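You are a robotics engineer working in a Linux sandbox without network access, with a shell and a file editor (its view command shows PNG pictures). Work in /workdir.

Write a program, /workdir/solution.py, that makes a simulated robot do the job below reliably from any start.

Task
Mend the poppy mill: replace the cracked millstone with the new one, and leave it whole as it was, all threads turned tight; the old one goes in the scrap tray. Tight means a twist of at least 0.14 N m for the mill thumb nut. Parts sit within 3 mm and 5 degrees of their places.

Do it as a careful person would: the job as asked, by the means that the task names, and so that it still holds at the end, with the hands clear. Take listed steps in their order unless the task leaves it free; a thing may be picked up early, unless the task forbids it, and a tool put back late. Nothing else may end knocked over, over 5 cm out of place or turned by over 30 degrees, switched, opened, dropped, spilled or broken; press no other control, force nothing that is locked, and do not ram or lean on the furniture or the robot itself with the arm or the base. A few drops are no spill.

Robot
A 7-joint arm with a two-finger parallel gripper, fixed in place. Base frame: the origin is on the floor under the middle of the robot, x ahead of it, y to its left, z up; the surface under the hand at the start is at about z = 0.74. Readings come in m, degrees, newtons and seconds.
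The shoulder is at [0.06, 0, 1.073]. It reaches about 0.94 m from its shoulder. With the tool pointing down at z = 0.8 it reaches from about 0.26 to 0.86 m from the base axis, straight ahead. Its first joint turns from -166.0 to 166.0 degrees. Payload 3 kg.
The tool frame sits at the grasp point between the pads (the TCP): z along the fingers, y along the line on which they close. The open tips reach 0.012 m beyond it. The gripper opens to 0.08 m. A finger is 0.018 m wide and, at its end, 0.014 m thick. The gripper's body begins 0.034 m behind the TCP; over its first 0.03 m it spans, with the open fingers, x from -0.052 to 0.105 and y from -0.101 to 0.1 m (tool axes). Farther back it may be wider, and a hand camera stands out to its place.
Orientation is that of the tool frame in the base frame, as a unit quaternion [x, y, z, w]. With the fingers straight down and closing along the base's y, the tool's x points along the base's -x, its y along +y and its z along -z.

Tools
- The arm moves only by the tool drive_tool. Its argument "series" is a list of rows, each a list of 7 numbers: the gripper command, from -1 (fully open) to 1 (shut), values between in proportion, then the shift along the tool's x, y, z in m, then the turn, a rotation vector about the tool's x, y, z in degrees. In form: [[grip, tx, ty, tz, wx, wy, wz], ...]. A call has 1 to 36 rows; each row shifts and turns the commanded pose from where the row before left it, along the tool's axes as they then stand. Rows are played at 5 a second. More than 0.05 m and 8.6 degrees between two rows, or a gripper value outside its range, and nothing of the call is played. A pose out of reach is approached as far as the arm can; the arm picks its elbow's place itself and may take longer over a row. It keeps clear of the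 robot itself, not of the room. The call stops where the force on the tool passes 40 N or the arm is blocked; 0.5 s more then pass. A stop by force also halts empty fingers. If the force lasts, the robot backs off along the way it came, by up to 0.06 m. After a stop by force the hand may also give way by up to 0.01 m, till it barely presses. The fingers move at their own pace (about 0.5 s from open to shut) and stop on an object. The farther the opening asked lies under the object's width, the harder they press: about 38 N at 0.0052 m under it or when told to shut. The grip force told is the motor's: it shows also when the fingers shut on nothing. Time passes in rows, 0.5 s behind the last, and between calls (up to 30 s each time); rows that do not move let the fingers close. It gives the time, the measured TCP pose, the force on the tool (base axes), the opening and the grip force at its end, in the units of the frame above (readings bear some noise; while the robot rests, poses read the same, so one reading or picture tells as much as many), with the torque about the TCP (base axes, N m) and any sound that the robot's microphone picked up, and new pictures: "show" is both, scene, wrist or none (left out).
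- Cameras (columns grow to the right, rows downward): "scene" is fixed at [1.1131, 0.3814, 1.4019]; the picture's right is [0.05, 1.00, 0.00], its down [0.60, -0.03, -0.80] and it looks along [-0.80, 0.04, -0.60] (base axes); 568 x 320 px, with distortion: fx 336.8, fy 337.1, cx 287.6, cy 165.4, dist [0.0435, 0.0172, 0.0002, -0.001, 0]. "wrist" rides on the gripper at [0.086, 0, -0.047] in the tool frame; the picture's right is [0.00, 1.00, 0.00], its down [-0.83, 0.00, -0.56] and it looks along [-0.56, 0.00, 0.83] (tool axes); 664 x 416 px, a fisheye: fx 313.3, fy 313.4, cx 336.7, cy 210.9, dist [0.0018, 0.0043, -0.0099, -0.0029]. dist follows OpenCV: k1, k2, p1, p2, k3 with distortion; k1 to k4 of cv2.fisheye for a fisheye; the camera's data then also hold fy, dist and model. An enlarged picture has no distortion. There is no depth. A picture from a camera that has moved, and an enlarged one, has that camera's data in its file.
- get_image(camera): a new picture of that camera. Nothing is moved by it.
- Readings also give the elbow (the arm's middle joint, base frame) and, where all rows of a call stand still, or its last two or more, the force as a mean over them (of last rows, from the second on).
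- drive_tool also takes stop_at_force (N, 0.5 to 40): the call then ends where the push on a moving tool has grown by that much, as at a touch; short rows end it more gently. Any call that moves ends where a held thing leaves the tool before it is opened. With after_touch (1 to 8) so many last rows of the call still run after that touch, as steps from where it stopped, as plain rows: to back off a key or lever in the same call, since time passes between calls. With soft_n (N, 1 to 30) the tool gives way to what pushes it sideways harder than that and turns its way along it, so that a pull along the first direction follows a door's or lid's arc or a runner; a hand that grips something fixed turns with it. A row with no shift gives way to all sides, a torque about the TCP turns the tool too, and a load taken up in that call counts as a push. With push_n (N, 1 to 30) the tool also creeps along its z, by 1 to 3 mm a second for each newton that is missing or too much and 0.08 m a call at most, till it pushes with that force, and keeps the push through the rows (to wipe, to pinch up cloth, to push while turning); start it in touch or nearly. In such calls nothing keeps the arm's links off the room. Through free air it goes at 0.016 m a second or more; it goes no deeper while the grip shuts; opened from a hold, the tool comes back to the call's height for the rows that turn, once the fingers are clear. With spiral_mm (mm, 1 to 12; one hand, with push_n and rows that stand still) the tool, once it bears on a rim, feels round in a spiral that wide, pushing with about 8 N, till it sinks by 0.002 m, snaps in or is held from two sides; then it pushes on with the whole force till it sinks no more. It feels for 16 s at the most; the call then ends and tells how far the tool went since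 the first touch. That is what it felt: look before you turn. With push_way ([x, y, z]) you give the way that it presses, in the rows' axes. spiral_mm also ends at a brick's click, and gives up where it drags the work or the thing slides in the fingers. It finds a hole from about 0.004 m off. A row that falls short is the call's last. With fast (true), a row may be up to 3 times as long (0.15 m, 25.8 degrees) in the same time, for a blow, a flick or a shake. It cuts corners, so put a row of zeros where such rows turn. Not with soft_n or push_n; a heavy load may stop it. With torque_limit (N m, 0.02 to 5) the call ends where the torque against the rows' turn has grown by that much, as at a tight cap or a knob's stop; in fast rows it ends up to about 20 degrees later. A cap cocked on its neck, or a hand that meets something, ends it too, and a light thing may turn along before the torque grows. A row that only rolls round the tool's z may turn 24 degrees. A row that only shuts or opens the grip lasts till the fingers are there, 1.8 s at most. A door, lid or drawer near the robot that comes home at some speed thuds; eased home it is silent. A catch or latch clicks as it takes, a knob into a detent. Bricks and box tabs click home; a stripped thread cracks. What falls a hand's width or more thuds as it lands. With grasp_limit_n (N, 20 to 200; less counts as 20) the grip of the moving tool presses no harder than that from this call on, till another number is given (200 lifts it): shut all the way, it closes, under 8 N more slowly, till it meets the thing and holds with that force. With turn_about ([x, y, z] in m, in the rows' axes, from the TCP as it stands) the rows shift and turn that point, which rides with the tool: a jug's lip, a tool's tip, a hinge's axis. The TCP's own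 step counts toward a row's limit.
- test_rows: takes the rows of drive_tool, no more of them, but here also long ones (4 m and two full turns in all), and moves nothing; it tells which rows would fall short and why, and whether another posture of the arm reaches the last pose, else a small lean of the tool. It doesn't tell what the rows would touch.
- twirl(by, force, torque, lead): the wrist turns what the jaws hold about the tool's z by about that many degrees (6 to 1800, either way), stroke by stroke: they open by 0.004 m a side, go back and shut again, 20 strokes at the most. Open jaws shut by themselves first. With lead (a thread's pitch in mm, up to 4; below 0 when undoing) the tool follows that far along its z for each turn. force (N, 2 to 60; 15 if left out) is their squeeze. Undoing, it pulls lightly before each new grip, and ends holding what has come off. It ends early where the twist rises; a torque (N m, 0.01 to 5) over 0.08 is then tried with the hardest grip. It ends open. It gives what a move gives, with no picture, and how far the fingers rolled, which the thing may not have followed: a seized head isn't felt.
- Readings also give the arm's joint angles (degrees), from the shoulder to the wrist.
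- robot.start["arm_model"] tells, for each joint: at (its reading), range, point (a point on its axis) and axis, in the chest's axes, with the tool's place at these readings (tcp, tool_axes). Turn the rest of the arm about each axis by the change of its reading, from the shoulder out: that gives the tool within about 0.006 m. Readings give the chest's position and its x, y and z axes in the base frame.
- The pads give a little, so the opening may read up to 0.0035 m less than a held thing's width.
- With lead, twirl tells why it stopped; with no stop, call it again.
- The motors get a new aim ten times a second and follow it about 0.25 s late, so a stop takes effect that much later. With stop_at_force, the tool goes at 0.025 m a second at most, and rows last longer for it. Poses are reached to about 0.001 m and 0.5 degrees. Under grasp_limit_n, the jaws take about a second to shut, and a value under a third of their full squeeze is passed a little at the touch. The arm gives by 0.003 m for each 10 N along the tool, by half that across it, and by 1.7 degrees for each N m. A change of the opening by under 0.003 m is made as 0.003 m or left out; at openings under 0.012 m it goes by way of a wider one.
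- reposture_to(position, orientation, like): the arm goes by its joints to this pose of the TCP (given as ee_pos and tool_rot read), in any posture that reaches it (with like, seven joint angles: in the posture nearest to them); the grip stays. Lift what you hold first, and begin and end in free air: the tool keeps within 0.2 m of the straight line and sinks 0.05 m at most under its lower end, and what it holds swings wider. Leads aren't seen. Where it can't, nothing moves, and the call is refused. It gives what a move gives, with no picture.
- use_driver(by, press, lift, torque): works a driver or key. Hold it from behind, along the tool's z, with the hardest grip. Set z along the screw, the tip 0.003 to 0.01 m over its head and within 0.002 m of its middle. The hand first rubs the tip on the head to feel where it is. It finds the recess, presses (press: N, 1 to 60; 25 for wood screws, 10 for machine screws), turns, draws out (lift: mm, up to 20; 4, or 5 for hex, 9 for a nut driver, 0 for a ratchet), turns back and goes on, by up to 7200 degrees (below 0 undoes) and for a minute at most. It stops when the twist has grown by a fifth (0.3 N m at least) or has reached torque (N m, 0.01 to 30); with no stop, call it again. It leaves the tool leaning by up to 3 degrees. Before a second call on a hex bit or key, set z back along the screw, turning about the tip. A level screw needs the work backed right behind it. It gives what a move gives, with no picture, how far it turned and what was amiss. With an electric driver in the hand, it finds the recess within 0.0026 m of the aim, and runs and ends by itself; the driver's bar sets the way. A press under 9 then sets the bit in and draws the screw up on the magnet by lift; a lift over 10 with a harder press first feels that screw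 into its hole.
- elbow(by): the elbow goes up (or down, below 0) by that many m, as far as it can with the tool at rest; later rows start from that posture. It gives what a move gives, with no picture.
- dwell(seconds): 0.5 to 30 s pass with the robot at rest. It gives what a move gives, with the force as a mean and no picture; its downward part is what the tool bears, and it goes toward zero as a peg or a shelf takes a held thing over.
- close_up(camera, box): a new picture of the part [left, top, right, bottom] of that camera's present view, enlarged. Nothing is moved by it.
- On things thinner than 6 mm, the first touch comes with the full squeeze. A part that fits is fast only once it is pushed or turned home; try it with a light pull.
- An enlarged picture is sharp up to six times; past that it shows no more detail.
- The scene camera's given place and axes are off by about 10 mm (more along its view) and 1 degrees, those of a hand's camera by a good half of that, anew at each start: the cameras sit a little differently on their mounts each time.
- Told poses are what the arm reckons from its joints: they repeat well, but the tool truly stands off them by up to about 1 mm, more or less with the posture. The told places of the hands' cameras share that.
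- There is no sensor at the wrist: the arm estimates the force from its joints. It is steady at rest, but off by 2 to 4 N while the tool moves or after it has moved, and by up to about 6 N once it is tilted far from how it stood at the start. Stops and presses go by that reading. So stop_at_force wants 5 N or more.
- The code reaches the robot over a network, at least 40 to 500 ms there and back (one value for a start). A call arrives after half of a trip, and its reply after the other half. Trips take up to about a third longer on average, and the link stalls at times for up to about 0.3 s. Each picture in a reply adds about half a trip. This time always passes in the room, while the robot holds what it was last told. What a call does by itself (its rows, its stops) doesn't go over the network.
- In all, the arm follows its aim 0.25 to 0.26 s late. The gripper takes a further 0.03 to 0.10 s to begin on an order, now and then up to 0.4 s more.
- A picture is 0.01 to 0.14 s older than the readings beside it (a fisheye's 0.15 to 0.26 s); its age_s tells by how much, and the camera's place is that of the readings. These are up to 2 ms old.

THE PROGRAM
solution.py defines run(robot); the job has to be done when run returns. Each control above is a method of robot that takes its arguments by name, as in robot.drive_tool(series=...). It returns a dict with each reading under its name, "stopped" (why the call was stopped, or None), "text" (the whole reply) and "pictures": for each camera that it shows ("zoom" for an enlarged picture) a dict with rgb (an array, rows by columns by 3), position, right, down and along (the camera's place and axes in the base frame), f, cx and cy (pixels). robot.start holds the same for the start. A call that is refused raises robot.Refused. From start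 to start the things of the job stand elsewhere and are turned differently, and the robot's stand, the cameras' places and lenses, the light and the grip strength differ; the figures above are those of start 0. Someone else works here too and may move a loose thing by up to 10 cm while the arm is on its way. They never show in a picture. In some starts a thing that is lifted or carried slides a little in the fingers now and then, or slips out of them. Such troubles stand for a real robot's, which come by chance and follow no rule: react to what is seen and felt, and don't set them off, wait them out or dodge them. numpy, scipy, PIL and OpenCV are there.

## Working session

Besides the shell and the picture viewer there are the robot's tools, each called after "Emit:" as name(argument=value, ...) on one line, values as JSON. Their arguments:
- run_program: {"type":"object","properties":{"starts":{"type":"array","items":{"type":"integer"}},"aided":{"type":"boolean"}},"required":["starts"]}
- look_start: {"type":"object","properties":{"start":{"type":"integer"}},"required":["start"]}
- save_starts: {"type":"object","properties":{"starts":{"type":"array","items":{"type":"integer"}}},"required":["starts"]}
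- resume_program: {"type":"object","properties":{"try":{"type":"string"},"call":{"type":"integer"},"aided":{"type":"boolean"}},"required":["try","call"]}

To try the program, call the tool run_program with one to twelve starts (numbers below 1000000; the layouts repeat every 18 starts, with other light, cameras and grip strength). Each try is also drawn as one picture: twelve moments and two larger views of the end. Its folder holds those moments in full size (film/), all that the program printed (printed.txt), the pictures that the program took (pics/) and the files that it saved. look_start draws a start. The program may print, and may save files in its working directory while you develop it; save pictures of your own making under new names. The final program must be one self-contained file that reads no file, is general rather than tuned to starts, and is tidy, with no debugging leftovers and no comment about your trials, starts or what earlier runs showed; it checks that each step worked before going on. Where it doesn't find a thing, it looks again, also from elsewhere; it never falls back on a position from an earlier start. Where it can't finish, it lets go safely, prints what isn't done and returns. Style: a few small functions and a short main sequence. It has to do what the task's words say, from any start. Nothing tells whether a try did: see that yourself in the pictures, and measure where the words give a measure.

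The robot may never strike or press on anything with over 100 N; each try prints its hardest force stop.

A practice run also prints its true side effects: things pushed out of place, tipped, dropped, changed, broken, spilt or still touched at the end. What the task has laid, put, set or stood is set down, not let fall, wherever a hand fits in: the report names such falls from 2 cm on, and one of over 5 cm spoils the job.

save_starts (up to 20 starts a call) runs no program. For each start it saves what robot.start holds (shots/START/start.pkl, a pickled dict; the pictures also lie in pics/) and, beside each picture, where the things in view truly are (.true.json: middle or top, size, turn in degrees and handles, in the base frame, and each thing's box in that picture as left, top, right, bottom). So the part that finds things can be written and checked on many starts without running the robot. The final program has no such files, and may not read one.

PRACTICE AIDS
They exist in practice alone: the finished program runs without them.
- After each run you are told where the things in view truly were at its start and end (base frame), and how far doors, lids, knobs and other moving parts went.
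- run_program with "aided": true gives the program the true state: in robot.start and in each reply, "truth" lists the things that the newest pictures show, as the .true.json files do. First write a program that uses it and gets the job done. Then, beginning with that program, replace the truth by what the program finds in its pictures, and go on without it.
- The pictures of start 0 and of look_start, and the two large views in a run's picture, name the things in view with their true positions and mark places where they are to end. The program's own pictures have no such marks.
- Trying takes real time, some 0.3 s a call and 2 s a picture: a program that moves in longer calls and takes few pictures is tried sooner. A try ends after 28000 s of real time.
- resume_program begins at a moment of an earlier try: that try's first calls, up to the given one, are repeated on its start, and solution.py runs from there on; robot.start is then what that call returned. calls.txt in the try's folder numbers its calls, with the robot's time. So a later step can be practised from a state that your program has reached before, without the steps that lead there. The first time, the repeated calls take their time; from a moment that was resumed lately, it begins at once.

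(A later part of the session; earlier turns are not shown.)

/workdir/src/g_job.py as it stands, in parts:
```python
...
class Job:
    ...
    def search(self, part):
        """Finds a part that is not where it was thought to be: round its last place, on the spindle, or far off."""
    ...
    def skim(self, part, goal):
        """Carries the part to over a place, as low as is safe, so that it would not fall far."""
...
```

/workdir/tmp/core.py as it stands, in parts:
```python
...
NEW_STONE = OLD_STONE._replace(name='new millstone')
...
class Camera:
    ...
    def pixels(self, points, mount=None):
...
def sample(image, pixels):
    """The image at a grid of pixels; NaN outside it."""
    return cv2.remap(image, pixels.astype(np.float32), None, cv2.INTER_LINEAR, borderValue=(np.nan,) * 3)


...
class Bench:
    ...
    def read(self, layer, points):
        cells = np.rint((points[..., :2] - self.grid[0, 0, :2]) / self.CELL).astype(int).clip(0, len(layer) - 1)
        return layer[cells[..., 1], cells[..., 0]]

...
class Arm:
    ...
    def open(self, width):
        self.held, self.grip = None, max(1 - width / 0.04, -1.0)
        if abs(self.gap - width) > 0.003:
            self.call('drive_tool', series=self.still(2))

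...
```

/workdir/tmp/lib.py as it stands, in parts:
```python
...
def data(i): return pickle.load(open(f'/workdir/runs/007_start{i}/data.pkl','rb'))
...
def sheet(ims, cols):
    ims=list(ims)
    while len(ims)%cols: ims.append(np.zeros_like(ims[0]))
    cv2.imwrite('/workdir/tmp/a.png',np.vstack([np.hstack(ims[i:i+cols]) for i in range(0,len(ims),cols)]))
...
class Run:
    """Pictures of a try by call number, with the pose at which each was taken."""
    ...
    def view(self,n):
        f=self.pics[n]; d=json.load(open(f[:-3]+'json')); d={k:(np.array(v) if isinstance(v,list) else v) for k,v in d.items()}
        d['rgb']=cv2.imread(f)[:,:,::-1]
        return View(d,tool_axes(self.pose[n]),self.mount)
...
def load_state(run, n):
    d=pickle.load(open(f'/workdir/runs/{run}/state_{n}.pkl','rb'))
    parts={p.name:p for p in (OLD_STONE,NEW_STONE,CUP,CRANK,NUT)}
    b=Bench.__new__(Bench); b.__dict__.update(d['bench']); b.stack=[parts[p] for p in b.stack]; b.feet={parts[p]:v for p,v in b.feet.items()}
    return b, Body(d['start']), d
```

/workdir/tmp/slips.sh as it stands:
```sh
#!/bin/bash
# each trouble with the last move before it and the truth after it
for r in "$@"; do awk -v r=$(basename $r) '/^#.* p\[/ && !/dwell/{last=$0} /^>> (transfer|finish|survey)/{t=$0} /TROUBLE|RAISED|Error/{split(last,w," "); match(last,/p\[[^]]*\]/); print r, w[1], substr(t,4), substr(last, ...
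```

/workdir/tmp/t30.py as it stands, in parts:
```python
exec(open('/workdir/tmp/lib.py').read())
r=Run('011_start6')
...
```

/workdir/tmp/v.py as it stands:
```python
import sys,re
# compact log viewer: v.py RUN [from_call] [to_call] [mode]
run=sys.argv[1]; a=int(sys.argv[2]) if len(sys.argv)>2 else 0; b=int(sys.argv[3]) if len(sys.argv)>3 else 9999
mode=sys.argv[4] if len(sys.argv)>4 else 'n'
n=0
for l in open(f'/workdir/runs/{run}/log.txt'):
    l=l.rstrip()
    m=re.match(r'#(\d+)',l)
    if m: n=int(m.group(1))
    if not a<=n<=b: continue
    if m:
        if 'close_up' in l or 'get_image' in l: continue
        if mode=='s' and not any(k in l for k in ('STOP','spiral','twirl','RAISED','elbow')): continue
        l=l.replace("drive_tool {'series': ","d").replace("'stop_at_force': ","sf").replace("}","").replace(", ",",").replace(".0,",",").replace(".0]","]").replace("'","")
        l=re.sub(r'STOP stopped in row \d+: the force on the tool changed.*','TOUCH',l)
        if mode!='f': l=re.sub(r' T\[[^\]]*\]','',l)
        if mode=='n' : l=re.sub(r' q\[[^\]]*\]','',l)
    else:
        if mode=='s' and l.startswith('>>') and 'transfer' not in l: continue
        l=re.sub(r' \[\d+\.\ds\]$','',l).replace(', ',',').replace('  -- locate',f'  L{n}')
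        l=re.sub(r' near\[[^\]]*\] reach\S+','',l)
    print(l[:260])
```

Emit:
run_program(starts=[16,17,18,19,20,21,22,23,24,25,26,27], aided=true)

```text
start 16: the program ran to its end; ended at 595 s after 287 calls; force stops 0; side effects: none; picture: runs/016_start16/film.png
truly, at the start (base frame, m): poppy mill middle [0.229, 0.606, 0.82], turned -23.0 degrees; new millstone middle [0.02, 0.655, 0.765], turned 3.0 degrees; brass seed cup middle [0.229, 0.606, 0.853], turned -23.0 degrees; mill crank middle [0.261, 0.604, 0.889], turned -3.0 degrees; mill thumb nut middle [0.229, 0.606, 0.893], turned -23.0 degrees; cracked millstone middle [0.229, 0.606, 0.815], turned -23.0 degrees; scrap top [0.517, 0.589, 0.744], turned 26.0 degrees; small wooden tray middle [0.02, 0.655, 0.746], turned 3.0 degrees
truly, at the end (base frame, m): poppy mill middle [0.229, 0.606, 0.82], turned -23.0 degrees; new millstone middle [0.02, 0.655, 0.765], turned 3.0 degrees; brass seed cup middle [0.45, 0.426, 0.757], turned -79.0 degrees; mill crank middle [0.2, 0.434, 0.76], turned -2.0 degrees; mill thumb nut middle [0.35, 0.451, 0.748], turned -179.0 degrees; cracked millstone middle [0.517, 0.589, 0.765], turned -84.0 degrees; scrap top [0.517, 0.589, 0.744], turned 26.0 degrees
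Trouble: the new millstone is not where it was seen.
Trouble: the new millstone is not found.
Trouble: the new millstone is not found.
Trouble: the new millstone is not found.
Trouble: the new millstone is not found.
Not done: put on the new millstone; put on the seed cup; put on the crank; screw on the thumb nut; tighten the thumb nut.

start 17: the program ran to its end; ended at 836 s after 269 calls; force stops 0; side effects: none; picture: runs/016_start17/film.png
truly, at the start (base frame, m): poppy mill middle [0.339, 0.522, 0.82], turned -1.0 degrees; new millstone middle [0.023, 0.6, 0.765], turned 12.0 degrees; brass seed cup middle [0.339, 0.522, 0.853], turned -1.0 degrees; mill crank middle [0.37, 0.532, 0.889], turned 19.0 degrees; mill thumb nut middle [0.339, 0.522, 0.893], turned -1.0 degrees; cracked millstone middle [0.339, 0.522, 0.815], turned -1.0 degrees; scrap top [0.598, 0.496, 0.744], turned 32.0 degrees; small wooden tray middle [0.023, 0.6, 0.746], turned 12.0 degrees
truly, at the end (base frame, m): poppy mill middle [0.339, 0.522, 0.82], turned -1.0 degrees; new millstone middle [0.34, 0.522, 0.815], turned 12.0 degrees; brass seed cup middle [0.339, 0.522, 0.853], turned 33.0 degrees; mill crank middle [0.37, 0.532, 0.889], turned 18.0 degrees; mill thumb nut middle [0.339, 0.522, 0.893], turned 111.0 degrees; cracked millstone middle [0.604, 0.498, 0.765], turned 18.0 degrees; scrap top [0.598, 0.496, 0.744], turned 32.0 degrees; poppy mill leaflet middle [0.294, 0.848, 0.873], turned -9.0 degrees; scrap tray middle [0.598, 0.496, 0.751], turned 32.0 degrees; small wooden tray middle [0.023, 0.599, 0.746], turned 12.0 degrees
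The mill is mended.

start 18: the program ran to its end; ended at 1015 s after 276 calls; force stops 0; side effects: none; picture: runs/016_start18/film.png
truly, at the start (base frame, m): poppy mill middle [0.259, 0.457, 0.82], turned -45.0 degrees; new millstone middle [0.033, 0.386, 0.765], turned 5.0 degrees; brass seed cup middle [0.259, 0.457, 0.853], turned -45.0 degrees; mill crank middle [0.289, 0.443, 0.889], turned -25.0 degrees; mill thumb nut middle [0.259, 0.457, 0.893], turned -45.0 degrees; cracked millstone middle [0.259, 0.457, 0.815], turned -45.0 degrees; scrap top [0.617, 0.476, 0.744], turned -15.0 degrees; small wooden tray middle [0.033, 0.386, 0.746], turned 5.0 degrees; poppy mill leaflet middle [0.228, 0.725, 0.873], turned 12.0 degrees
truly, at the end (base frame, m): poppy mill middle [0.259, 0.457, 0.82], turned -45.0 degrees; new millstone middle [0.259, 0.457, 0.815], turned -34.0 degrees; brass seed cup middle [0.259, 0.457, 0.853], turned -66.0 degrees; mill crank middle [0.289, 0.444, 0.889], turned -25.0 degrees; mill thumb nut middle [0.259, 0.457, 0.893], turned 95.0 degrees; cracked millstone middle [0.624, 0.478, 0.765], turned -127.0 degrees; scrap top [0.617, 0.476, 0.744], turned -15.0 degrees; poppy mill leaflet middle [0.228, 0.725, 0.873], turned 12.0 degrees; small wooden tray middle [0.033, 0.386, 0.746], turned 5.0 degrees
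truly, parts that move: sliding patio door slides from 0 (shut) to 950 (open) mm: 950 at the start, 950 to 950 on the way, 950 at the end
The mill is mended.

start 19: the program ran to its end; ended at 1479 s after 344 calls; force stops 0; side effects: none; picture: runs/016_start19/film.png
truly, at the start (base frame, m): poppy mill middle [0.363, 0.504, 0.82], turned -22.0 degrees; new millstone middle [0.049, 0.629, 0.765], turned 4.0 degrees; brass seed cup middle [0.363, 0.504, 0.853], turned -22.0 degrees; mill crank middle [0.396, 0.503, 0.889], turned -2.0 degrees; mill thumb nut middle [0.363, 0.504, 0.893], turned -22.0 degrees; cracked millstone middle [0.363, 0.504, 0.815], turned -22.0 degrees; scrap top [0.616, 0.45, 0.744], turned 27.0 degrees; poppy mill leaflet middle [0.458, 0.774, 0.873], turned -13.0 degrees
truly, at the end (base frame, m): poppy mill middle [0.362, 0.505, 0.82], turned -20.0 degrees; new millstone middle [0.362, 0.504, 0.815], turned 85.0 degrees; brass seed cup middle [0.362, 0.505, 0.853], turned 0.0 degrees; mill crank middle [0.395, 0.503, 0.889], turned -2.0 degrees; mill thumb nut middle [0.362, 0.505, 0.893], turned -32.0 degrees; cracked millstone middle [0.619, 0.452, 0.765], turned 0.0 degrees; scrap top [0.616, 0.45, 0.744], turned 27.0 degrees; poppy mill leaflet middle [0.458, 0.774, 0.873], turned -13.0 degrees; scrap tray middle [0.616, 0.45, 0.751], turned 27.0 degrees; small wooden tray middle [0.049, 0.629, 0.746], turned 4.0 degrees
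truly, parts that move: sliding patio door slides from 0 (shut) to 950 (open) mm: 950 at the start, 950 to 950 on the way, 950 at the end
Trouble: the thumb nut does not come off.
Trouble: the arm has no free way there.
Trouble: the thumb nut does not come off.
Trouble: the arm has no free way there.
The mill is mended.

start 20: the program ran to its end; ended at 893 s after 260 calls; force stops 0; side effects: none; picture: runs/016_start20/film.png
truly, at the start (base frame, m): poppy mill middle [0.282, 0.51, 0.82], turned 9.0 degrees; new millstone middle [0.055, 0.568, 0.765], turned 4.0 degrees; brass seed cup middle [0.282, 0.51, 0.853], turned 9.0 degrees; mill crank middle [0.31, 0.525, 0.889], turned 29.0 degrees; mill thumb nut middle [0.282, 0.51, 0.893], turned 9.0 degrees; cracked millstone middle [0.282, 0.51, 0.815], turned 9.0 degrees; scrap top [0.651, 0.554, 0.744], turned -14.0 degrees
truly, at the end (base frame, m): poppy mill middle [0.282, 0.509, 0.82], turned 9.0 degrees; new millstone middle [0.282, 0.509, 0.815], turned 4.0 degrees; brass seed cup middle [0.282, 0.51, 0.853], turned 69.0 degrees; mill crank middle [0.31, 0.525, 0.889], turned 29.0 degrees; mill thumb nut middle [0.282, 0.509, 0.893], turned 108.0 degrees; cracked millstone middle [0.655, 0.554, 0.765], turned 9.0 degrees; scrap top [0.651, 0.554, 0.744], turned -14.0 degrees; small wooden tray middle [0.055, 0.568, 0.746], turned 4.0 degrees; poppy mill leaflet middle [0.283, 0.863, 0.873], turned -17.0 degrees
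truly, parts that move: sliding patio door slides from 0 (shut) to 950 (open) mm: 950 at the start, 950 to 950 on the way, 950 at the end
The mill is mended.

start 21: the program ran to its end; ended at 1170 s after 247 calls; force stops 0; side effects: none; picture: runs/016_start21/film.png
truly, at the start (base frame, m): poppy mill middle [0.601, 0.2, 0.82], turned -41.0 degrees; new millstone middle [0.361, 0.413, 0.765], turned -10.0 degrees; brass seed cup middle [0.601, 0.2, 0.853], turned -41.0 degrees; mill crank middle [0.631, 0.188, 0.889], turned -21.0 degrees; mill thumb nut middle [0.601, 0.2, 0.893], turned -41.0 degrees; cracked millstone middle [0.601, 0.2, 0.815], turned -41.0 degrees; scrap top [0.778, -0.013, 0.744], turned -43.0 degrees
truly, at the end (base frame, m): poppy mill middle [0.601, 0.2, 0.82], turned -41.0 degrees; new millstone middle [0.601, 0.201, 0.815], turned 108.0 degrees; brass seed cup middle [0.601, 0.2, 0.853], turned -21.0 degrees; mill crank middle [0.631, 0.189, 0.889], turned -21.0 degrees; mill thumb nut middle [0.601, 0.2, 0.893], turned 48.0 degrees; cracked millstone middle [0.782, -0.016, 0.765], turned -21.0 degrees; scrap top [0.778, -0.013, 0.744], turned -43.0 degrees; poppy mill leaflet middle [0.788, 0.355, 0.873], turned -46.0 degrees; scrap tray middle [0.778, -0.013, 0.751], turned -43.0 degrees; small wooden tray middle [0.361, 0.413, 0.746], turned -10.0 degrees
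The mill is mended.

start 22: the program ran to its end; ended at 922 s after 283 calls; force stops 0; side effects: none; picture: runs/016_start22/film.png
truly, at the start (base frame, m): poppy mill middle [0.627, 0.19, 0.82], turned -106.0 degrees; new millstone middle [0.399, 0.433, 0.765], turned -13.0 degrees; brass seed cup middle [0.627, 0.19, 0.853], turned -106.0 degrees; mill crank middle [0.63, 0.158, 0.889], turned -86.0 degrees; mill thumb nut middle [0.627, 0.19, 0.893], turned -106.0 degrees; cracked millstone middle [0.627, 0.19, 0.815], turned -106.0 degrees; scrap top [0.865, 0.041, 0.744], turned -45.0 degrees
truly, at the end (base frame, m): poppy mill middle [0.627, 0.19, 0.82], turned -106.0 degrees; new millstone middle [0.628, 0.19, 0.815], turned -95.0 degrees; brass seed cup middle [0.627, 0.19, 0.853], turned -147.0 degrees; mill crank middle [0.629, 0.158, 0.889], turned -87.0 degrees; mill thumb nut middle [0.627, 0.19, 0.893], turned -67.0 degrees; cracked millstone middle [0.868, 0.039, 0.765], turned 174.0 degrees; scrap top [0.865, 0.041, 0.744], turned -45.0 degrees; poppy mill leaflet middle [0.884, 0.327, 0.873], turned -44.0 degrees; scrap tray middle [0.865, 0.041, 0.751], turned -45.0 degrees; small wooden tray middle [0.399, 0.433, 0.746], turned -13.0 degrees
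Trouble: the fingers did not close on the thumb nut.
Trouble: the thumb nut slipped out of the fingers.
The mill is mended.

start 23: the program ran to its end; ended at 510 s after 84 calls; force stops 0; side effects: none; picture: runs/016_start23/film.png
truly, at the start (base frame, m): poppy mill middle [0.432, 0.513, 0.82], turned -12.0 degrees; new millstone middle [0.253, 0.738, 0.765], turned -21.0 degrees; brass seed cup middle [0.432, 0.513, 0.853], turned -12.0 degrees; mill crank middle [0.464, 0.517, 0.889], turned 8.0 degrees; mill thumb nut middle [0.432, 0.513, 0.893], turned -12.0 degrees; cracked millstone middle [0.432, 0.513, 0.815], turned -12.0 degrees; scrap top [0.667, 0.204, 0.744], turned -42.0 degrees
truly, at the end (base frame, m): poppy mill middle [0.432, 0.513, 0.82], turned -12.0 degrees; new millstone middle [0.253, 0.738, 0.765], turned -21.0 degrees; brass seed cup middle [0.432, 0.512, 0.853], turned -12.0 degrees; mill crank middle [0.465, 0.515, 0.888], turned 4.0 degrees; mill thumb nut middle [0.432, 0.513, 0.9], turned 97.0 degrees; cracked millstone middle [0.432, 0.512, 0.815], turned -12.0 degrees; scrap top [0.667, 0.204, 0.744], turned -42.0 degrees; small wooden tray middle [0.253, 0.738, 0.746], turned -21.0 degrees; poppy mill leaflet middle [0.796, 0.613, 0.873], turned -58.0 degrees
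Trouble: the thumb nut does not come off.
Trouble: the arm has no free way there.
Trouble: the arm has no free way there.
Trouble: the arm has no free way there.
Trouble: the arm has no free way there.
Not done: take off the thumb nut; take off the crank; take off the seed cup; put the cracked millstone in the scrap tray; put on the new millstone; put on the seed cup; put on the crank; screw on the thumb nut; tighten the thumb nut.

start 24: the program ran to its end; ended at 486 s after 175 calls; force stops 0; side effects: none; picture: runs/016_start24/film.png
truly, at the start (base frame, m): poppy mill middle [0.206, 0.507, 0.82], turned 10.0 degrees; new millstone middle [-0.015, 0.537, 0.765], turned 19.0 degrees; brass seed cup middle [0.206, 0.507, 0.853], turned 10.0 degrees; mill crank middle [0.234, 0.523, 0.889], turned 30.0 degrees; mill thumb nut middle [0.206, 0.507, 0.893], turned 10.0 degrees; cracked millstone middle [0.206, 0.507, 0.815], turned 10.0 degrees; scrap top [0.494, 0.502, 0.744], turned -21.0 degrees
truly, at the end (base frame, m): poppy mill middle [0.206, 0.507, 0.82], turned 10.0 degrees; new millstone middle [0.206, 0.508, 0.815], turned 19.0 degrees; brass seed cup middle [0.206, 0.507, 0.853], turned 90.0 degrees; mill crank middle [-0.058, 0.391, 0.76], turned -10.0 degrees; mill thumb nut middle [0.341, 0.386, 0.748], turned -31.0 degrees; cracked millstone middle [0.499, 0.503, 0.765], turned 30.0 degrees; scrap top [0.494, 0.502, 0.744], turned -21.0 degrees; small wooden tray middle [-0.014, 0.536, 0.746], turned 19.0 degrees
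truly, parts that move: sliding patio door slides from 0 (shut) to 950 (open) mm: 950 at the start, 950 to 950 on the way, 950 at the end
Trouble: the arm has no free way there.
Trouble: the arm did not get there ().
Trouble: the arm did not get there ().
Trouble: the arm did not get there ().
Trouble: the arm did not get there ().
Not done: put on the crank; screw on the thumb nut; tighten the thumb nut.

start 25: the program ran to its end; ended at 839 s after 262 calls; force stops 0; side effects: none; picture: runs/016_start25/film.png
truly, at the start (base frame, m): poppy mill middle [0.637, 0.268, 0.82], turned -45.0 degrees; new millstone middle [0.484, 0.548, 0.765], turned -81.0 degrees; brass seed cup middle [0.637, 0.268, 0.853], turned -45.0 degrees; mill crank middle [0.666, 0.254, 0.889], turned -25.0 degrees; mill thumb nut middle [0.637, 0.268, 0.893], turned -45.0 degrees; cracked millstone middle [0.637, 0.268, 0.815], turned -45.0 degrees; scrap top [0.83, 0.095, 0.744], turned -55.0 degrees
truly, at the end (base frame, m): poppy mill middle [0.637, 0.268, 0.82], turned -45.0 degrees; new millstone middle [0.636, 0.268, 0.815], turned -81.0 degrees; brass seed cup middle [0.636, 0.269, 0.853], turned -26.0 degrees; mill crank middle [0.666, 0.255, 0.889], turned -25.0 degrees; mill thumb nut middle [0.637, 0.268, 0.893], turned -113.0 degrees; cracked millstone middle [0.833, 0.093, 0.765], turned -25.0 degrees; scrap top [0.83, 0.095, 0.744], turned -55.0 degrees; scrap tray middle [0.83, 0.095, 0.751], turned -55.0 degrees; poppy mill leaflet middle [0.928, 0.449, 0.873], turned -43.0 degrees; small wooden tray middle [0.484, 0.547, 0.746], turned -81.0 degrees
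The mill is mended.

start 26: the program ran to its end; ended at 912 s after 253 calls; force stops 0; side effects: none; picture: runs/016_start26/film.png
truly, at the start (base frame, m): poppy mill middle [0.353, 0.493, 0.82], turned -39.0 degrees; new millstone middle [0.009, 0.449, 0.765], turned -11.0 degrees; brass seed cup middle [0.353, 0.493, 0.853], turned -39.0 degrees; mill crank middle [0.384, 0.482, 0.889], turned -19.0 degrees; mill thumb nut middle [0.353, 0.493, 0.893], turned -39.0 degrees; cracked millstone middle [0.353, 0.493, 0.815], turned -39.0 degrees; scrap top [0.579, 0.489, 0.744], turned 21.0 degrees; small wooden tray middle [0.009, 0.449, 0.746], turned -11.0 degrees; poppy mill leaflet middle [0.147, 0.774, 0.873], turned 14.0 degrees
truly, at the end (base frame, m): poppy mill middle [0.353, 0.493, 0.82], turned -39.0 degrees; new millstone middle [0.353, 0.493, 0.815], turned -71.0 degrees; brass seed cup middle [0.353, 0.493, 0.853], turned 160.0 degrees; mill crank middle [0.383, 0.482, 0.889], turned -20.0 degrees; mill thumb nut middle [0.353, 0.493, 0.893], turned 21.0 degrees; cracked millstone middle [0.582, 0.489, 0.765], turned -81.0 degrees; scrap top [0.579, 0.489, 0.744], turned 21.0 degrees; scrap tray middle [0.579, 0.489, 0.751], turned 21.0 degrees; poppy mill leaflet middle [0.147, 0.774, 0.873], turned 14.0 degrees; small wooden tray middle [0.009, 0.449, 0.746], turned -11.0 degrees
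The mill is mended.

start 27: the program ran to its end; ended at 645 s after 224 calls; force stops 0; side effects: none; picture: runs/016_start27/film.png
truly, at the start (base frame, m): poppy mill middle [0.278, 0.545, 0.82], turned -44.0 degrees; new millstone middle [-0.015, 0.707, 0.765], turned -61.0 degrees; brass seed cup middle [0.278, 0.545, 0.853], turned -44.0 degrees; mill crank middle [0.307, 0.532, 0.889], turned -24.0 degrees; mill thumb nut middle [0.278, 0.545, 0.893], turned -44.0 degrees; cracked millstone middle [0.278, 0.545, 0.815], turned -44.0 degrees; scrap top [0.502, 0.372, 0.744], turned -70.0 degrees; scrap tray middle [0.502, 0.372, 0.751], turned -70.0 degrees; poppy mill leaflet middle [0.378, 0.739, 0.873], turned -49.0 degrees
truly, at the end (base frame, m): poppy mill middle [0.278, 0.545, 0.82], turned -44.0 degrees; new millstone middle [0.278, 0.544, 0.815], turned -103.0 degrees; brass seed cup middle [0.278, 0.544, 0.853], turned -45.0 degrees; mill crank middle [0.301, 0.377, 0.76], turned -47.0 degrees; mill thumb nut middle [0.082, 0.495, 0.748], turned -76.0 degrees; cracked millstone middle [0.502, 0.373, 0.765], turned -84.0 degrees; scrap top [0.502, 0.372, 0.744], turned -70.0 degrees; poppy mill leaflet middle [0.378, 0.739, 0.873], turned -49.0 degrees; scrap tray middle [0.502, 0.372, 0.751], turned -70.0 degrees; small wooden tray middle [-0.015, 0.707, 0.746], turned -61.0 degrees
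Trouble: the crank slipped out of the fingers.
Trouble: the arm has no free way there.
Trouble: the arm has no free way there.
Trouble: the arm has no free way there.
Trouble: the arm has no free way there.
Not done: put on the crank; screw on the thumb nut; tighten the thumb nut.
```

```bash
cd /workdir
tmp/slips.sh runs/016* | awk '!s[$1 $4 $5 $6 $NF $(NF-1) $(NF-2)]++' | cut -c1-190; echo; python tmp/v.py 016_start23 34 62 f | cut -c1-200
```

```text
016_start16 #122 transfer 0 new millstone mill p[0.3649, 0.8246, 0.8462] (the new millstone is not where it was seen,)
016_start16 #163 transfer 1 new millstone mill p[0.1915, 0.47, 1.22] (the new millstone is not found,)
016_start16 #202 transfer 2 new millstone mill p[0.1918, 0.4698, 1.219] (the new millstone is not found,)
016_start16 #241 transfer 3 new millstone mill p[0.1919, 0.47, 1.2205] (the new millstone is not found,)
016_start16 #280 transfer 4 new millstone mill p[0.1918, 0.4696, 1.2198] (the new millstone is not found,)
016_start19 #53 transfer 0 thumb nut table p[0.363, 0.5049, 0.9175] (the thumb nut does not come off,)
016_start19 #61 transfer 1 thumb nut table p[0.3623, 0.5043, 1.0204] (the arm has no free way there,)
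016_start19 #95 transfer 2 thumb nut table p[0.3625, 0.5037, 0.9217] (the thumb nut does not come off,)
016_start19 #103 transfer 3 thumb nut table p[0.3623, 0.5044, 1.0202] (the arm has no free way there,)
016_start22 #194 transfer 0 thumb nut mill p[0.4381, 0.2613, 0.7555] (the fingers did not close on the thumb nut,)
016_start22 #211 transfer 1 thumb nut mill p[0.3416, 0.2733, 0.8096] (the thumb nut slipped out of the fingers,)
     truth {name: mill thumb nut, centre: [0.339, 0.276, 0.748], yaw: -126.0, tilt: 0, foot_top_z: [0.74, 0.756]}
016_start23 #48 transfer 0 thumb nut table p[0.4323, 0.5113, 0.9208] (the thumb nut does not come off,)
016_start23 #56 transfer 1 thumb nut table p[0.4119, 0.4859, 1.0197] (the arm has no free way there,)
016_start23 #65 transfer 2 thumb nut table p[0.4124, 0.4852, 1.0196] (the arm has no free way there,)
016_start23 #74 transfer 3 thumb nut table p[0.4122, 0.486, 1.02] (the arm has no free way there,)
016_start23 #83 transfer 4 thumb nut table p[0.4126, 0.4862, 1.0207] (the arm has no free way there,)
016_start24 #165 transfer 0 crank mill p[0.2066, 0.5074, 1.0202] (the arm has no free way there,)
016_start24 #168 transfer 1 crank mill p[-0.0788, 0.4004, 1.0211] (the arm did not get there (),)
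016_start24 #170 transfer 2 crank mill p[-0.0787, 0.4003, 1.0211] (the arm did not get there (),)
016_start24 #172 transfer 3 crank mill p[-0.0788, 0.4003, 1.0211] (the arm did not get there (),)
016_start24 #174 transfer 4 crank mill p[-0.0787, 0.4003, 1.0211] (the arm did not get there (),)
016_start27 #186 transfer 0 crank mill p[0.2943, 0.3977, 0.8584] (the crank slipped out of the fingers,)
     truth {name: mill crank, centre: [0.301, 0.377, 0.76], yaw: -47.0, tilt: 0, foot_top_z: [0.74, 0.78]}
016_start27 #199 transfer 1 crank mill p[0.279, 0.5444, 1.0192] (the arm has no free way there,)
016_start27 #207 transfer 2 crank mill p[0.2792, 0.5438, 1.0198] (the arm has no free way there,)
016_start27 #215 transfer 3 crank mill p[0.2781, 0.5446, 1.019] (the arm has no free way there,)
016_start27 #223 transfer 4 crank mill p[0.279, 0.5442, 1.0205] (the arm has no free way there,)

  L34 n2 r0.0139 -> [0.4313,0.513,0.8848] ax[0.0,0.0] share 0.93
#35 t55.4 d12,sf10 p[0.4314,0.5131,0.8992] h163.8 l-0.4 gap0.051 G0.1 F[0.1,2.5,0.1] T[-0.34,-0.12,-0.06] q[61,27,-7,108,4,45,68]
#36 t56.6 d2 p[0.4313,0.513,0.8992] h163.8 l-0.4 gap0.0295 G29.5 F[-0.1,2.1,0] T[-0.32,-0.14,-0.08] q[61,27,-7,108,4,45,68]
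>> unscrew
#37 t128.3 twirl {by: -900,force: 20,lead: -1.25 p[0.4312,0.513,0.9032] h-16.8 l-0.2 gap0.0455 G0.2 F[-2.4,0.5,-0.1] T[-0.34,-0.27,-0.14] q[23,31,34,108,-22,48,-95]
   TEXT mean force: [-2.27,0.59,-0.23] | finger_force: 0.2 | fingers rolled: -900.0 | strokes: 7
#38 t129.4 elbow {by: 0.2 p[0.4312,0.5131,0.9034] h-16.8 l-0.2 gap0.0455 G0.1 F[-1.8,0.5,-0.7] T[-0.33,-0.11,-0.06] q[31,28,24,108,-15,46,-99]
#39 t193.0 twirl {by: -900,force: 20,lead: -1.25 p[0.4311,0.513,0.907] h93.6 l-0.1 gap0.0455 G0.1 F[0.6,1.4,-0.7] T[-0.28,0,-0.22] q[8,40,53,106,-38,55,-196]
   TEXT mean force: [0.68,1.29,-0.66] | finger_force: 0.1 | fingers rolled: -830.0 | strokes: 6
#40 t194.3 elbow {by: 0.2 p[0.431,0.5131,0.907] h93.5 l0.0 gap0.0455 G0.0 F[0.9,1.4,0.7] T[-0.29,-0.14,-0.06] q[24,31,33,107,-21,49,-206]
#41 t263.8 twirl {by: -900,force: 20,lead: -1.25 p[0.4311,0.5131,0.9101] h-21.4 l-0.6 gap0.0455 G0.1 F[-2.3,0.4,-0.4] T[-0.19,-0.31,-0.14] q[27,29,30,107,-18,49,-93]
   TEXT mean force: [-2.48,0.36,-0.49] | finger_force: 0.1 | fingers rolled: -665.0 | strokes: 6
#42 t264.9 elbow {by: 0.2 p[0.4309,0.5131,0.9101] h-21.4 l-0.6 gap0.0455 G0.0 F[-2.6,0.4,-1.2] T[-0.13,-0.42,-0.16] q[38,27,17,107,-10,48,-98]
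#43 t336.4 twirl {by: -900,force: 20,lead: -1.25 p[0.4311,0.5125,0.9155] h98.1 l-0.8 gap0.0462 G0.0 F[-0.1,-0.4,-0.5] T[-0.09,-0.11,-0.16] q[9,38,52,105,-36,56,-202]
   TEXT mean force: [-0.01,-0.44,-0.45] | finger_force: 0.0 | fingers rolled: -841.0 | strokes: 7
#44 t337.5 elbow {by: 0.2 p[0.4313,0.5126,0.9155] h98.1 l-0.6 gap0.0462 G0.1 F[-0.6,-0.1,-0.3] T[-0.1,-0.27,-0.04] q[17,32,41,106,-26,52,-208]
#45 t418.2 twirl {by: -900,force: 20,lead: -1.25 p[0.4307,0.5134,0.9175] h-41.8 l-0.1 gap0.0455 G0.0 F[-1.5,-0.7,1.6] T[-0.07,-0.34,-0.11] q[28,28,28,107,-17,50,-73]
   TEXT mean force: [-1.46,-0.7,1.49] | finger_force: 0.0 | fingers rolled: -625.0 | strokes: 7
#46 t419.3 elbow {by: 0.2 p[0.4304,0.5137,0.9175] h-41.8 l-0.2 gap0.0455 G0.1 F[-1.3,-0.6,0.2] T[0.01,-0.32,-0.21] q[40,26,15,107,-8,49,-78]
#47 t465.4 twirl {by: -900,force: 20,lead: -1.25 p[0.4325,0.5112,0.9208] h122.4 l0.1 gap0.0 G22.9 F[-1.1,1.1,-1.1] T[-0.21,-0.21,-0.08] q[-8,80,90,102,-79,88,-209] STOP the grip shut on nothing
   TEXT finger_force: 22.9 | fingers rolled: -381.0 | strokes: 6 | stopped: the grip shut on nothing
#48 t466.2 elbow {by: 0.2 p[0.4323,0.5113,0.9208] h122.4 l0.1 gap0.0 G23.2 F[-1.4,1.2,-1] T[-0.21,-0.25,-0.08] q[-8,80,90,102,-79,88,-209]
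  !! TROUBLE ('the thumb nut does not come off',)
>> transfer 1 thumb nut table
>> free_hand
#49 t467.4 d2 p[0.4323,0.5113,0.9208] h122.4 l0.1 gap0.022 G0.0 F[-1.2,1.2,-1.1] T[-0.22,-0.22,-0.08] q[-8,80,90,102,-79,88,-209]
#50 t471.0 d15,sf15 p[0.4328,0.5112,0.9704] h122.5 l0.1 gap0.022 G0.1 F[-1.9,0.6,0.1] T[-0.34,-0.42,-0.22] q[-8,84,98,100,-83,97,-209]
>> search thumb nut
>> rest [0.432,0.511,0.74] 25
#51 t476.6 d25 p[0.4132,0.4849,1.02] h-57.7 l25.2 gap0.022 G0.0 F[0.1,1,0.7] T[-0.36,-0.04,-0.08] q[1,60,89,96,-72,108,-28]
#52 t478.8 elbow {by: 0.2 p[0.4129,0.485,1.0201] h-57.7 l25.1 gap0.022 G0.1 F[0.8,0.2,2.5] T[-0.08,0.05,0.03] q[35,21,29,100,-32,78,-47]
  L54 n2 r0.0139 -> [0.705,0.758,0.7453] ax[3.1,-1.1] share 0.66
>> pick thumb nut table
>> rest
#55 t481.2 d6 p[0.4119,0.4859,1.0197] h-57.5 l0.0 gap0.022 G0.1 F[-0.6,-0.3,-0.2] T[-0.07,-0.11,-0.22] q[23,14,33,111,-9,58,-62]
#56 t482.1 elbow {by: 0.2 p[0.4119,0.4859,1.0197] h-57.5 l0.0 gap0.022 G0.0 F[-0.5,-0.5,-0.1] T[-0.05,-0.11,-0.22] q[23,14,33,111,-9,58,-62]
>> hover_over thumb nut table
  !! TROUBLE ('the arm has no free way there',)
>> transfer 2 thumb nut table
>> free_hand
#57 t483.4 d2 p[0.4119,0.4859,1.0197] h-57.5 l0.0 gap0.044 G0.1 F[-0.4,-0.5,-0.1] T[-0.05,-0.1,-0.22] q[23,14,33,111,-9,58,-62]
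#58 t484.5 d3,sf15 p[0.4119,0.4859,1.0197] h-57.5 l0.0 gap0.044 G0.1 F[-0.5,-0.4,-0.2] T[-0.06,-0.1,-0.22] q[23,14,33,111,-9,58,-62]
>> search thumb nut
>> rest [0.705,0.758,0.745] 25
#59 t486.3 d6 p[0.4493,0.457,1.0209] h-57.6 l25.0 gap0.044 G0.1 F[-0.5,-0.5,1.4] T[-0.21,0.15,-0.04] q[32,20,28,102,-32,76,-51]
#60 t487.2 elbow {by: 0.2 p[0.4492,0.4571,1.021] h-57.5 l25.0 gap0.044 G0.0 F[-0.5,-0.5,1] T[-0.22,0.13,-0.03] q[32,19,28,102,-32,76,-51]
  L61 n2 r0.0139 -> [0.6988,0.7641,0.7456] ax[0.0,-0.0] share 0.37
```

```bash
cd /workdir && python tmp/v.py 016_start19 38 53 f | grep -v "elbow\|^>>" | cut -c1-170 | sed 's/{by.*lead: -1.25//; s/mean force.*fingers rolled/rolled/'; echo; python tmp/v.py 016_start19 75 135 f | grep "twirl\|TEXT\|L[0-9]" | cut -c1-170 | sed 's/{by.*lead: -1.25//; s/mean force.*fingers rolled/rolled/'; echo; python tmp/v.py 016_start24 163 170 f | cut -c1-170; echo; python tmp/v.py 016_start27 180 199 f | cut -c1-150; echo; python tmp/v.py 016_start22 186 212 n | cut -c1-150
```

```text
#38 t67.1 d3 p[0.362,0.504,0.936] h-171.4 l-0.3 gap0.0511 G0.0 F[-0.7,-0.5,0.6] T[0.03,-0.12,-0.07] q[66,16,-7,119,3,45,49]
#39 t70.3 d12,sf10 p[0.3634,0.5042,0.9003] h-170.9 l-0.2 gap0.0511 G0.1 F[-1,0.3,0.8] T[0.04,-0.08,0.17] q[65,20,-6,119,3,42,48]
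#40 t71.7 d3 p[0.3629,0.5047,0.8993] h-170.9 l0.1 gap0.0511 G0.1 F[-1.2,0.6,0.6] T[0.06,-0.05,0.08] q[65,20,-6,119,3,41,48]
#41 t73.1 d2 p[0.363,0.5043,0.8993] h-170.9 l0.1 gap0.0294 G28.8 F[-1.2,0.6,0.9] T[0.02,-0.04,0.03] q[65,20,-6,119,3,41,48]
#42 t145.3 twirl  p[0.3635,0.5045,0.9024] h8.7 l-0.8 gap0.0458 G0.0 F[-1,-0.1,1.6] T[-0.09,-0.09,-0.06] q[22,25,38,117,-22,45,-115]
   TEXT rolled: -900.0 | strokes: 7
#44 t208.4 twirl  p[0.3629,0.504,0.9056] h98.3 l-0.6 gap0.0449 G0.1 F[-0.2,0.5,-0.1] T[-0.18,0.01,-0.05] q[6,33,56,116,-36,50,-196]
   TEXT rolled: -810.0 | strokes: 6
#46 t280.0 twirl  p[0.363,0.504,0.9083] h-67.3 l0.3 gap0.0444 G0.0 F[0.4,0.4,1.9] T[-0.12,0.03,-0.02] q[35,21,24,118,-12,44,-46] STOP it tu
   TEXT rolled: -594.0 | strokes: 7 | stopped: it turns too hard,or the strokes slip,at about 0.50 N m
#48 t354.5 twirl  p[0.3628,0.5035,0.9147] h101.4 l-0.0 gap0.0455 G0.0 F[-0.4,1.4,0.3] T[-0.29,-0.13,0.06] q[4,34,59,117,-38,51,-198]
   TEXT rolled: -891.0 | strokes: 7
#50 t422.0 twirl  p[0.3629,0.5036,0.9183] h101.1 l-0.1 gap0.0444 G0.1 F[-0.1,-1.3,1.1] T[0.12,0.05,-0.05] q[8,30,54,117,-32,49,-201]
   TEXT rolled: -721.0 | strokes: 6
#52 t456.5 twirl  p[0.3631,0.5049,0.9176] h46.7 l0.5 gap0.0444 G0.0 F[-1.2,0.8,-1.1] T[-0.09,-0.09,-0.04] q[18,24,42,118,-24,46,-152] STOP 
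   TEXT rolled: -126.0 | strokes: 3 | stopped: it turns too hard,or the strokes slip,at about 0.46 N m
  !! TROUBLE ('the thumb nut does not come off',)

  L75 n2 r0.0139 -> [0.3628,0.5042,0.8928] ax[0.3,0.4] share 0.79
  L80 n10 r0.0688 -> [0.3626,0.5044,0.7405] ax[0.1,0.1] share 0.72
  L81 n2 r0.0139 -> [0.3624,0.5042,0.8928] ax[0.2,0.0] share 0.92
#84 t573.8 twirl  p[0.3621,0.5041,0.9114] h-164.9 l0.9 gap0.0446 G0.1 F[-1.3,1.3,0.1] T[-0.18,-0.02,0] q[42,20,18,118,-8,44,49] STOP it tur
   TEXT rolled: -553.0 | strokes: 9 | stopped: it turns too hard,or the strokes slip,at about 0.47 N m
#86 t647.1 twirl  p[0.3624,0.5042,0.9175] h12.6 l0.3 gap0.0444 G0.0 F[0.9,-0.9,0.9] T[0,0.13,-0.02] q[14,26,47,118,-26,47,-116]
   TEXT rolled: -900.0 | strokes: 7
#88 t687.5 twirl  p[0.3624,0.5037,0.9215] h102.3 l0.5 gap0.0 G13.2 F[-0.5,0.6,0.2] T[-0.15,-0.02,-0.12] q[12,26,49,118,-26,47,-206] STOP th
   TEXT finger_force: 13.2 | fingers rolled: -451.0 | strokes: 5 | stopped: the grip shut on nothing
#90 t691.1 twirl  p[0.3625,0.5037,0.9217] h102.3 l0.5 gap0.0 G13.6 F[-1.3,1,0.6] T[-0.27,0.02,-0.07] q[18,24,42,118,-22,46,-209] STOP the j
   TEXT rolled: 0.0 | strokes: 0 | stopped: the jaws are shut,and hold nothing
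#92 t694.5 twirl  p[0.3625,0.5037,0.9217] h102.3 l0.5 gap0.0 G13.4 F[-1.3,1,0.5] T[-0.26,0.02,-0.05] q[18,24,42,118,-22,46,-209] STOP the j
   TEXT rolled: 0.0 | strokes: 0 | stopped: the jaws are shut,and hold nothing
#94 t697.9 twirl  p[0.3624,0.5037,0.9217] h102.3 l0.5 gap0.0 G13.3 F[-1.3,0.9,0.5] T[-0.25,0.03,-0.04] q[18,24,42,118,-22,46,-209] STOP the
   TEXT rolled: 0.0 | strokes: 0 | stopped: the jaws are shut,and hold nothing
  L101 n2 r0.0139 -> [0.5936,0.7187,0.7422] ax[-1.1,-2.5] share 0.53
  L102 n2 r0.0139 -> [0.4678,0.5314,0.7416] ax[5.0,-0.4] share 0.56
  L107 n2 r0.0139 -> [0.4671,0.5331,0.7425] ax[0.0,-0.0] share 0.11
  L109 n2 r0.0139 -> [0.5867,0.7205,0.7426] ax[-5.8,1.7] share 0.53
  L110 n2 r0.0139 -> [0.3528,0.3133,0.7365] ax[0.1,0.5] share 0.21
  L111 n2 r0.0139 -> [0.6419,0.7342,0.7363] ax[0.3,0.1] share 0.19
  L112 n2 r0.0139 -> [0.7026,0.4245,0.742] ax[-3.4,1.9] share 0.26
  L114 n10 r0.0688 -> [0.3621,0.5044,0.7408] ax[-0.0,0.1] share 0.60
  L115 n2 r0.0139 -> [0.362,0.5044,0.893] ax[0.2,-0.2] share 0.92
  L119 n10 r0.0688 -> [0.3621,0.5045,0.7402] ax[0.0,0.1] share 0.71
  L120 n2 r0.0139 -> [0.3622,0.5044,0.8926] ax[-0.0,0.1] share 0.89
#123 t814.1 twirl  p[0.3622,0.5046,0.9103] h-107.2 l0.3 gap0.0444 G0.1 F[-0.7,0.4,1.4] T[-0.18,-0.14,-0.02] q[41,20,18,118,-9,43,-8]
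   TEXT rolled: -603.0 | strokes: 9
#125 t824.7 twirl  p[0.3622,0.5037,0.9158] h102.7 l-0.0 gap0.0294 G16.9 F[-0.3,1,-1] T[-0.15,0.08,-0.2] q[7,31,55,117,-33,50,-202] STOP it 
   TEXT finger_force: 16.9 | fingers rolled: -210.0 | strokes: 2 | stopped: it has come off its thread and is still held
  L129 n2 r0.0139 -> [0.1648,0.463,0.7903] ax[-0.6,-0.2] share 0.90
  L134 n2 r0.0139 -> [0.1628,0.4659,0.741] ax[-0.0,0.0] share 1.00

  L163 n4 r0.0268 -> [0.2063,0.5073,0.8366] ax[-0.1,0.2] share 1.00
>> transfer 0 crank mill
>> pick crank mill
>> rest
#164 t469.8 d3 p[0.2065,0.5079,0.9698] h28.0 l50.8 gap0.0743 G0.1 F[0.5,2.6,-1.8] T[-0.05,-0.01,-0.02] q[80,1,0,141,-88,38,-54]
#165 t472.2 d9 p[0.2066,0.5074,1.0202] h28.0 l-0.1 gap0.0743 G0.0 F[-0.2,-0.4,-0.7] T[0.07,0.01,-0.07] q[78,0,-4,126,0,54,-134]
>> hover_over crank mill
  !! TROUBLE ('the arm has no free way there',)
>> transfer 1 crank mill
>> free_hand
#166 t473.5 d2 p[0.2066,0.5074,1.0201] h28.0 l0.0 gap0.0799 G0.1 F[-0.1,-0.5,-0.6] T[0.07,0.02,-0.07] q[78,0,-4,126,0,54,-134]
#167 t474.7 d3,sf15 p[0.2066,0.5074,1.0201] h28.0 l0.0 gap0.0799 G0.1 F[-0.1,-0.4,-0.6] T[0.06,0.01,-0.07] q[78,0,-4,126,0,54,-134]
>> search crank
>> rest [-0.088,0.397,0.74] 25
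#168 t478.6 d10 p[-0.0788,0.4004,1.0211] h28.2 l24.0 gap0.0799 G0.0 F[1.3,0.4,-1.3] T[-0.13,0.18,-0.11] q[145,-19,-27,146,-39,59,-66]
  !! TROUBLE ('the arm did not get there ()',)
>> transfer 2 crank mill
>> free_hand
#169 t479.8 d3,sf15 p[-0.0787,0.4003,1.0212] h28.1 l23.9 gap0.0799 G0.1 F[1.3,0.3,-1.3] T[-0.12,0.17,-0.11] q[145,-19,-27,146,-39,59,-66]
>> search crank
>> rest [-0.088,0.397,0.74] 25
#170 t480.6 d3 p[-0.0787,0.4003,1.0211] h28.1 l23.9 gap0.0799 G0.1 F[1.3,0.3,-1.3] T[-0.11,0.17,-0.11] q[145,-19,-27,146,-39,59,-66]
  !! TROUBLE ('the arm did not get there ()',)
>> transfer 3 crank mill
>> free_hand

  -- crank_heading 316.4032366694021
#181 t577.1 d3 p[0.2989,0.3441,0.8157] h158.7 l-0.0 gap0.0443 G0.0 F[1.8,-1,1.5] T[-0.14,0.13,0.33] q[10,15,39,151,-30,20,98]
#182 t581.5 d18,sf10 p[0.2987,0.3439,0.7542] h158.7 l-0.0 gap0.0443 G0.0 F[0.9,0.5,1.8] T[-0.04,0.04,0.13] q[32,25,16,147,-37,11,104]
#183 t583.0 d3 p[0.2989,0.3439,0.7556] h159.2 l-0.0 gap0.0443 G0.1 F[0.9,0,0.6] T[-0.13,-0.01,0.18] q[32,25,16,147,-37,11,104]
#184 t584.5 d2 p[0.2991,0.3438,0.7557] h159.1 l0.2 gap0.022 G41.1 F[1.2,-0.1,0.3] T[-0.23,0.11,0.36] q[32,25,16,148,-37,10,103]
#185 t586.2 d4 p[0.2986,0.3437,0.8105] h159.3 l0.1 gap0.022 G41.3 F[1,-0.2,0.4] T[0.02,0.17,0.16] q[21,14,29,151,-24,18,93]
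>> put_on crank
>> carry crank mill
>> skim crank [0.279,0.544,0.932,178.64,0.0]
#186 t587.8 d14 p[0.2943,0.3977,0.8584] h164.3 l-0.0 gap0.0 G32.0 F[0.6,0.7,-0.2] T[-0.32,-0.06,0.14] q[21,11,37,144,-15,28,86] STOP stopped in row 4:
  !! TROUBLE ('the crank slipped out of the fingers',)
#187 t590.7 dwell {seconds: 2 p[0.2941,0.3978,0.8584] h164.3 l-0.0 gap0.0 G31.9 F[0.5,0.3,-0.1] T[-0.19,-0.02,0.13] q[21,11,37,144,-14,28,86]
     truth {'name': 'mill crank','centre': [0.301,0.377,0.76],'yaw': -47.0,'tilt': 0,'foot_top_z': [0.74,0.78]}
     truth {'name': 'mill crank','centre': [0.301,0.377,0.76],'yaw': -47.0,'tilt': 0,'foot_top_z': [0.74,0.78]}
>> transfer 1 crank mill
>> free_hand
#190 t593.3 d2 p[0.2941,0.3978,0.8584] h164.3 l-0.0 gap0.022 G0.0 F[0.6,0.3,-0.2] T[-0.19,-0.01,0.12] q[21,11,37,144,-14,28,86]
#191 t600.1 d30,sf15 p[0.2941,0.3981,0.9701] h164.3 l0.1 gap0.022 G0.1 F[0.4,1.1,-0.4] T[-0.27,0.11,0.02] q[20,-8,40,142,7,45,70]
>> search crank
>> rest [0.294,0.398,0.74] 25
#192 t602.2 d6 p[0.2941,0.3969,1.0206] h164.3 l24.8 gap0.022 G0.0 F[1.5,-0.5,0.7] T[-0.08,0.11,0.06] q[20,-7,31,133,29,66,51]
#193 t603.4 elbow {by: 0.2 p[0.2941,0.3969,1.0206] h164.3 l24.8 gap0.022 G0.1 F[1.5,-0.6,0.8] T[-0.08,0.11,0.07] q[20,-7,31,133,29,66,51]
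  L194 n4 r0.012 -> [0.281,0.3995,0.7398] ax[-0.0,0.0] share 0.32
  L196 n4 r0.012 -> [0.2791,0.4001,0.7418] ax[-0.0,0.5] share 0.80
  -- crank_heading 313.98948684154
>> pick crank mill
>> rest
#198 t608.8 d6 p[0.2791,0.5444,1.0192] h164.3 l0.2 gap0.022 G0.0 F[1.7,-0.8,2.5] T[0.06,0.21,0.19] q[32,12,38,114,-9,57,90]
#199 t609.9 elbow {by: 0.2 p[0.279,0.5444,1.0192] h164.3 l0.2 gap0.022 G0.0 F[1.7,-0.9,2.4] T[0.06,0.2,0.2] q[32,12,38,114,-9,57,90]
>> hover_over crank mill
  !! TROUBLE ('the arm has no free way there',)
>> transfer 2 crank mill
>> free_hand

#186 t542.2 d6 p[0.4363,0.2601,0.8145] h180.0 l0.0 gap0.0511 G0.1 F[0,-0.2,-0.1]
  L187 n2 r0.0139 -> [0.4375,0.261,0.7407] ax[0.0,-0.0] share 0.89
#188 t543.8 d3 p[0.4377,0.2614,0.8147] h180.0 l0.0 gap0.0511 G0.1 F[0,0,0]
#189 t547.9 d17,sf10 p[0.4381,0.2611,0.7546] h180.0 l0.0 gap0.0511 G0.0 F[0.8,0.1,-0.3]
#190 t549.2 d3 p[0.437,0.261,0.7553] h180.0 l0.0 gap0.0511 G0.0 F[1.7,0.2,-1.3]
#191 t550.4 d3 p[0.4379,0.2613,0.7555] h180.0 l0.0 gap0.0511 G0.0 F[1.5,0.5,-0.7]
#192 t551.7 d3 p[0.437,0.261,0.7545] h180.0 l0.0 gap0.0511 G0.2 F[1.8,0.5,-0.1]
#193 t553.0 d3 p[0.4381,0.2613,0.7555] h180.0 l0.0 gap0.0511 G0.1 F[1.4,0.8,0.1]
#194 t554.4 d2 p[0.4381,0.2613,0.7555] h180.0 l0.0 gap0.0 G23.2 F[1.4,0.7,0]
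  !! TROUBLE ('the fingers did not close on the thumb nut',)
>> transfer 1 thumb nut mill
>> free_hand
#195 t555.7 d2 p[0.4381,0.2613,0.7555] h180.0 l0.0 gap0.0218 G0.0 F[1.5,0.6,0]
#196 t563.5 d36,sf15 p[0.4374,0.261,0.8994] h180.0 l0.0 gap0.0218 G0.0 F[1.9,-0.1,0.2]
#197 t568.2 d20,sf15 p[0.4373,0.2614,0.9713] h180.0 l0.0 gap0.0218 G0.1 F[2.3,0.4,-1.2]
>> search thumb nut
>> rest [0.438,0.261,0.741] 25
#198 t570.1 d6 p[0.4379,0.2605,1.0202] h-179.8 l25.0 gap0.0218 G0.0 F[-1,2,-0.6]
  L199 n2 r0.0139 -> [0.4328,0.255,0.7448] ax[0.0,-0.0] share 0.12
  L201 n2 r0.0139 -> [0.3418,0.2738,0.742] ax[0.1,-2.9] share 0.86
>> pick thumb nut mill
>> rest
#202 t573.8 d8 p[0.6268,0.1896,1.0197] h179.9 l0.1 gap0.0218 G0.2 F[0.9,0.6,-0.6]
>> hover_over thumb nut mill
#203 t575.3 d2 p[0.6267,0.1897,1.0197] h179.9 l0.1 gap0.0511 G0.0 F[1,0.5,-0.6]
#204 t578.0 d10 p[0.3416,0.2724,0.9692] h-144.1 l0.3 gap0.0511 G0.0 F[1.6,0.7,-0.2]
#205 t579.8 d6 p[0.3425,0.2751,0.8146] h-143.6 l-0.3 gap0.0511 G0.0 F[0.5,0.6,0]
  L206 n2 r0.0139 -> [0.3414,0.273,0.7408] ax[0.0,0.0] share 0.96
#207 t581.5 d3 p[0.3411,0.2728,0.8145] h-144.1 l-0.3 gap0.0511 G0.1 F[1,0.3,0.2]
#208 t585.5 d17,sf10 p[0.3408,0.2724,0.7564] h-144.0 l0.3 gap0.0511 G0.0 F[3.8,1.4,-0.9]
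#209 t586.8 d3 p[0.3416,0.2731,0.7547] h-144.0 l0.2 gap0.0511 G0.0 F[1.4,0.9,-1.1]
#210 t588.0 d2 p[0.3416,0.2731,0.7547] h-144.0 l0.0 gap0.0293 G30.4 F[1.4,0.7,-1.1]
#211 t589.4 d4 p[0.3416,0.2733,0.8096] h-144.0 l0.1 gap0.0 G24.0 F[0.1,1.4,-0.6] STOP stopped in row 4: the held thing left the tool; the commanded po
  !! TROUBLE ('the thumb nut slipped out of the fingers',)
#212 t592.0 dwell {seconds: 2 p[0.3416,0.2732,0.8095] h-144.0 l0.1 gap0.0 G23.0 F[0.2,1.3,-0.8]
```

```bash
cd /workdir && cat > tmp/t31.py <<'E'
exec(open('/workdir/tmp/lib.py').read())
ims=[]
for run in sys.argv[1:]:
    n=min(int(re.search(r'state_(\d+)',f).group(1)) for f in glob.glob(f'/workdir/runs/{run}/state_*.pkl'))
    b,body,d=load_state(run,n)
    r=Run(run)
    calls=[c for c,f in r.pics.items() if 'wrist' in f][1:4]
    v=r.view(calls[-1])
    im=np.nan_to_num(sample(v.data['rgb'].astype(np.float32),v.pixels(b.grid)))[:,:,::-1].astype(np.uint8).copy()
    for layer,col in ((b.top,(0,255,0)),(b.to_walls==0,(0,0,255)),(b.room>0,(255,0,0))):
        im[layer^ndimage.binary_erosion(layer)]=col
    c=np.rint((b.feet[NEW_STONE][:2]-b.grid[0,0,:2])/b.CELL).astype(int); cv2.circle(im,tuple(c.tolist()),10,(255,0,255),1)
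    im=cv2.resize(im[::-1],(420,420)); cv2.putText(im,run[4:],(5,15),0,0.5,(255,255,255)); ims.append(im)
sheet(ims,3)
E
python tmp/t31.py 016_start16 016_start23 016_start19 016_start24 016_start27 016_start22
```

```text
(no output)
```

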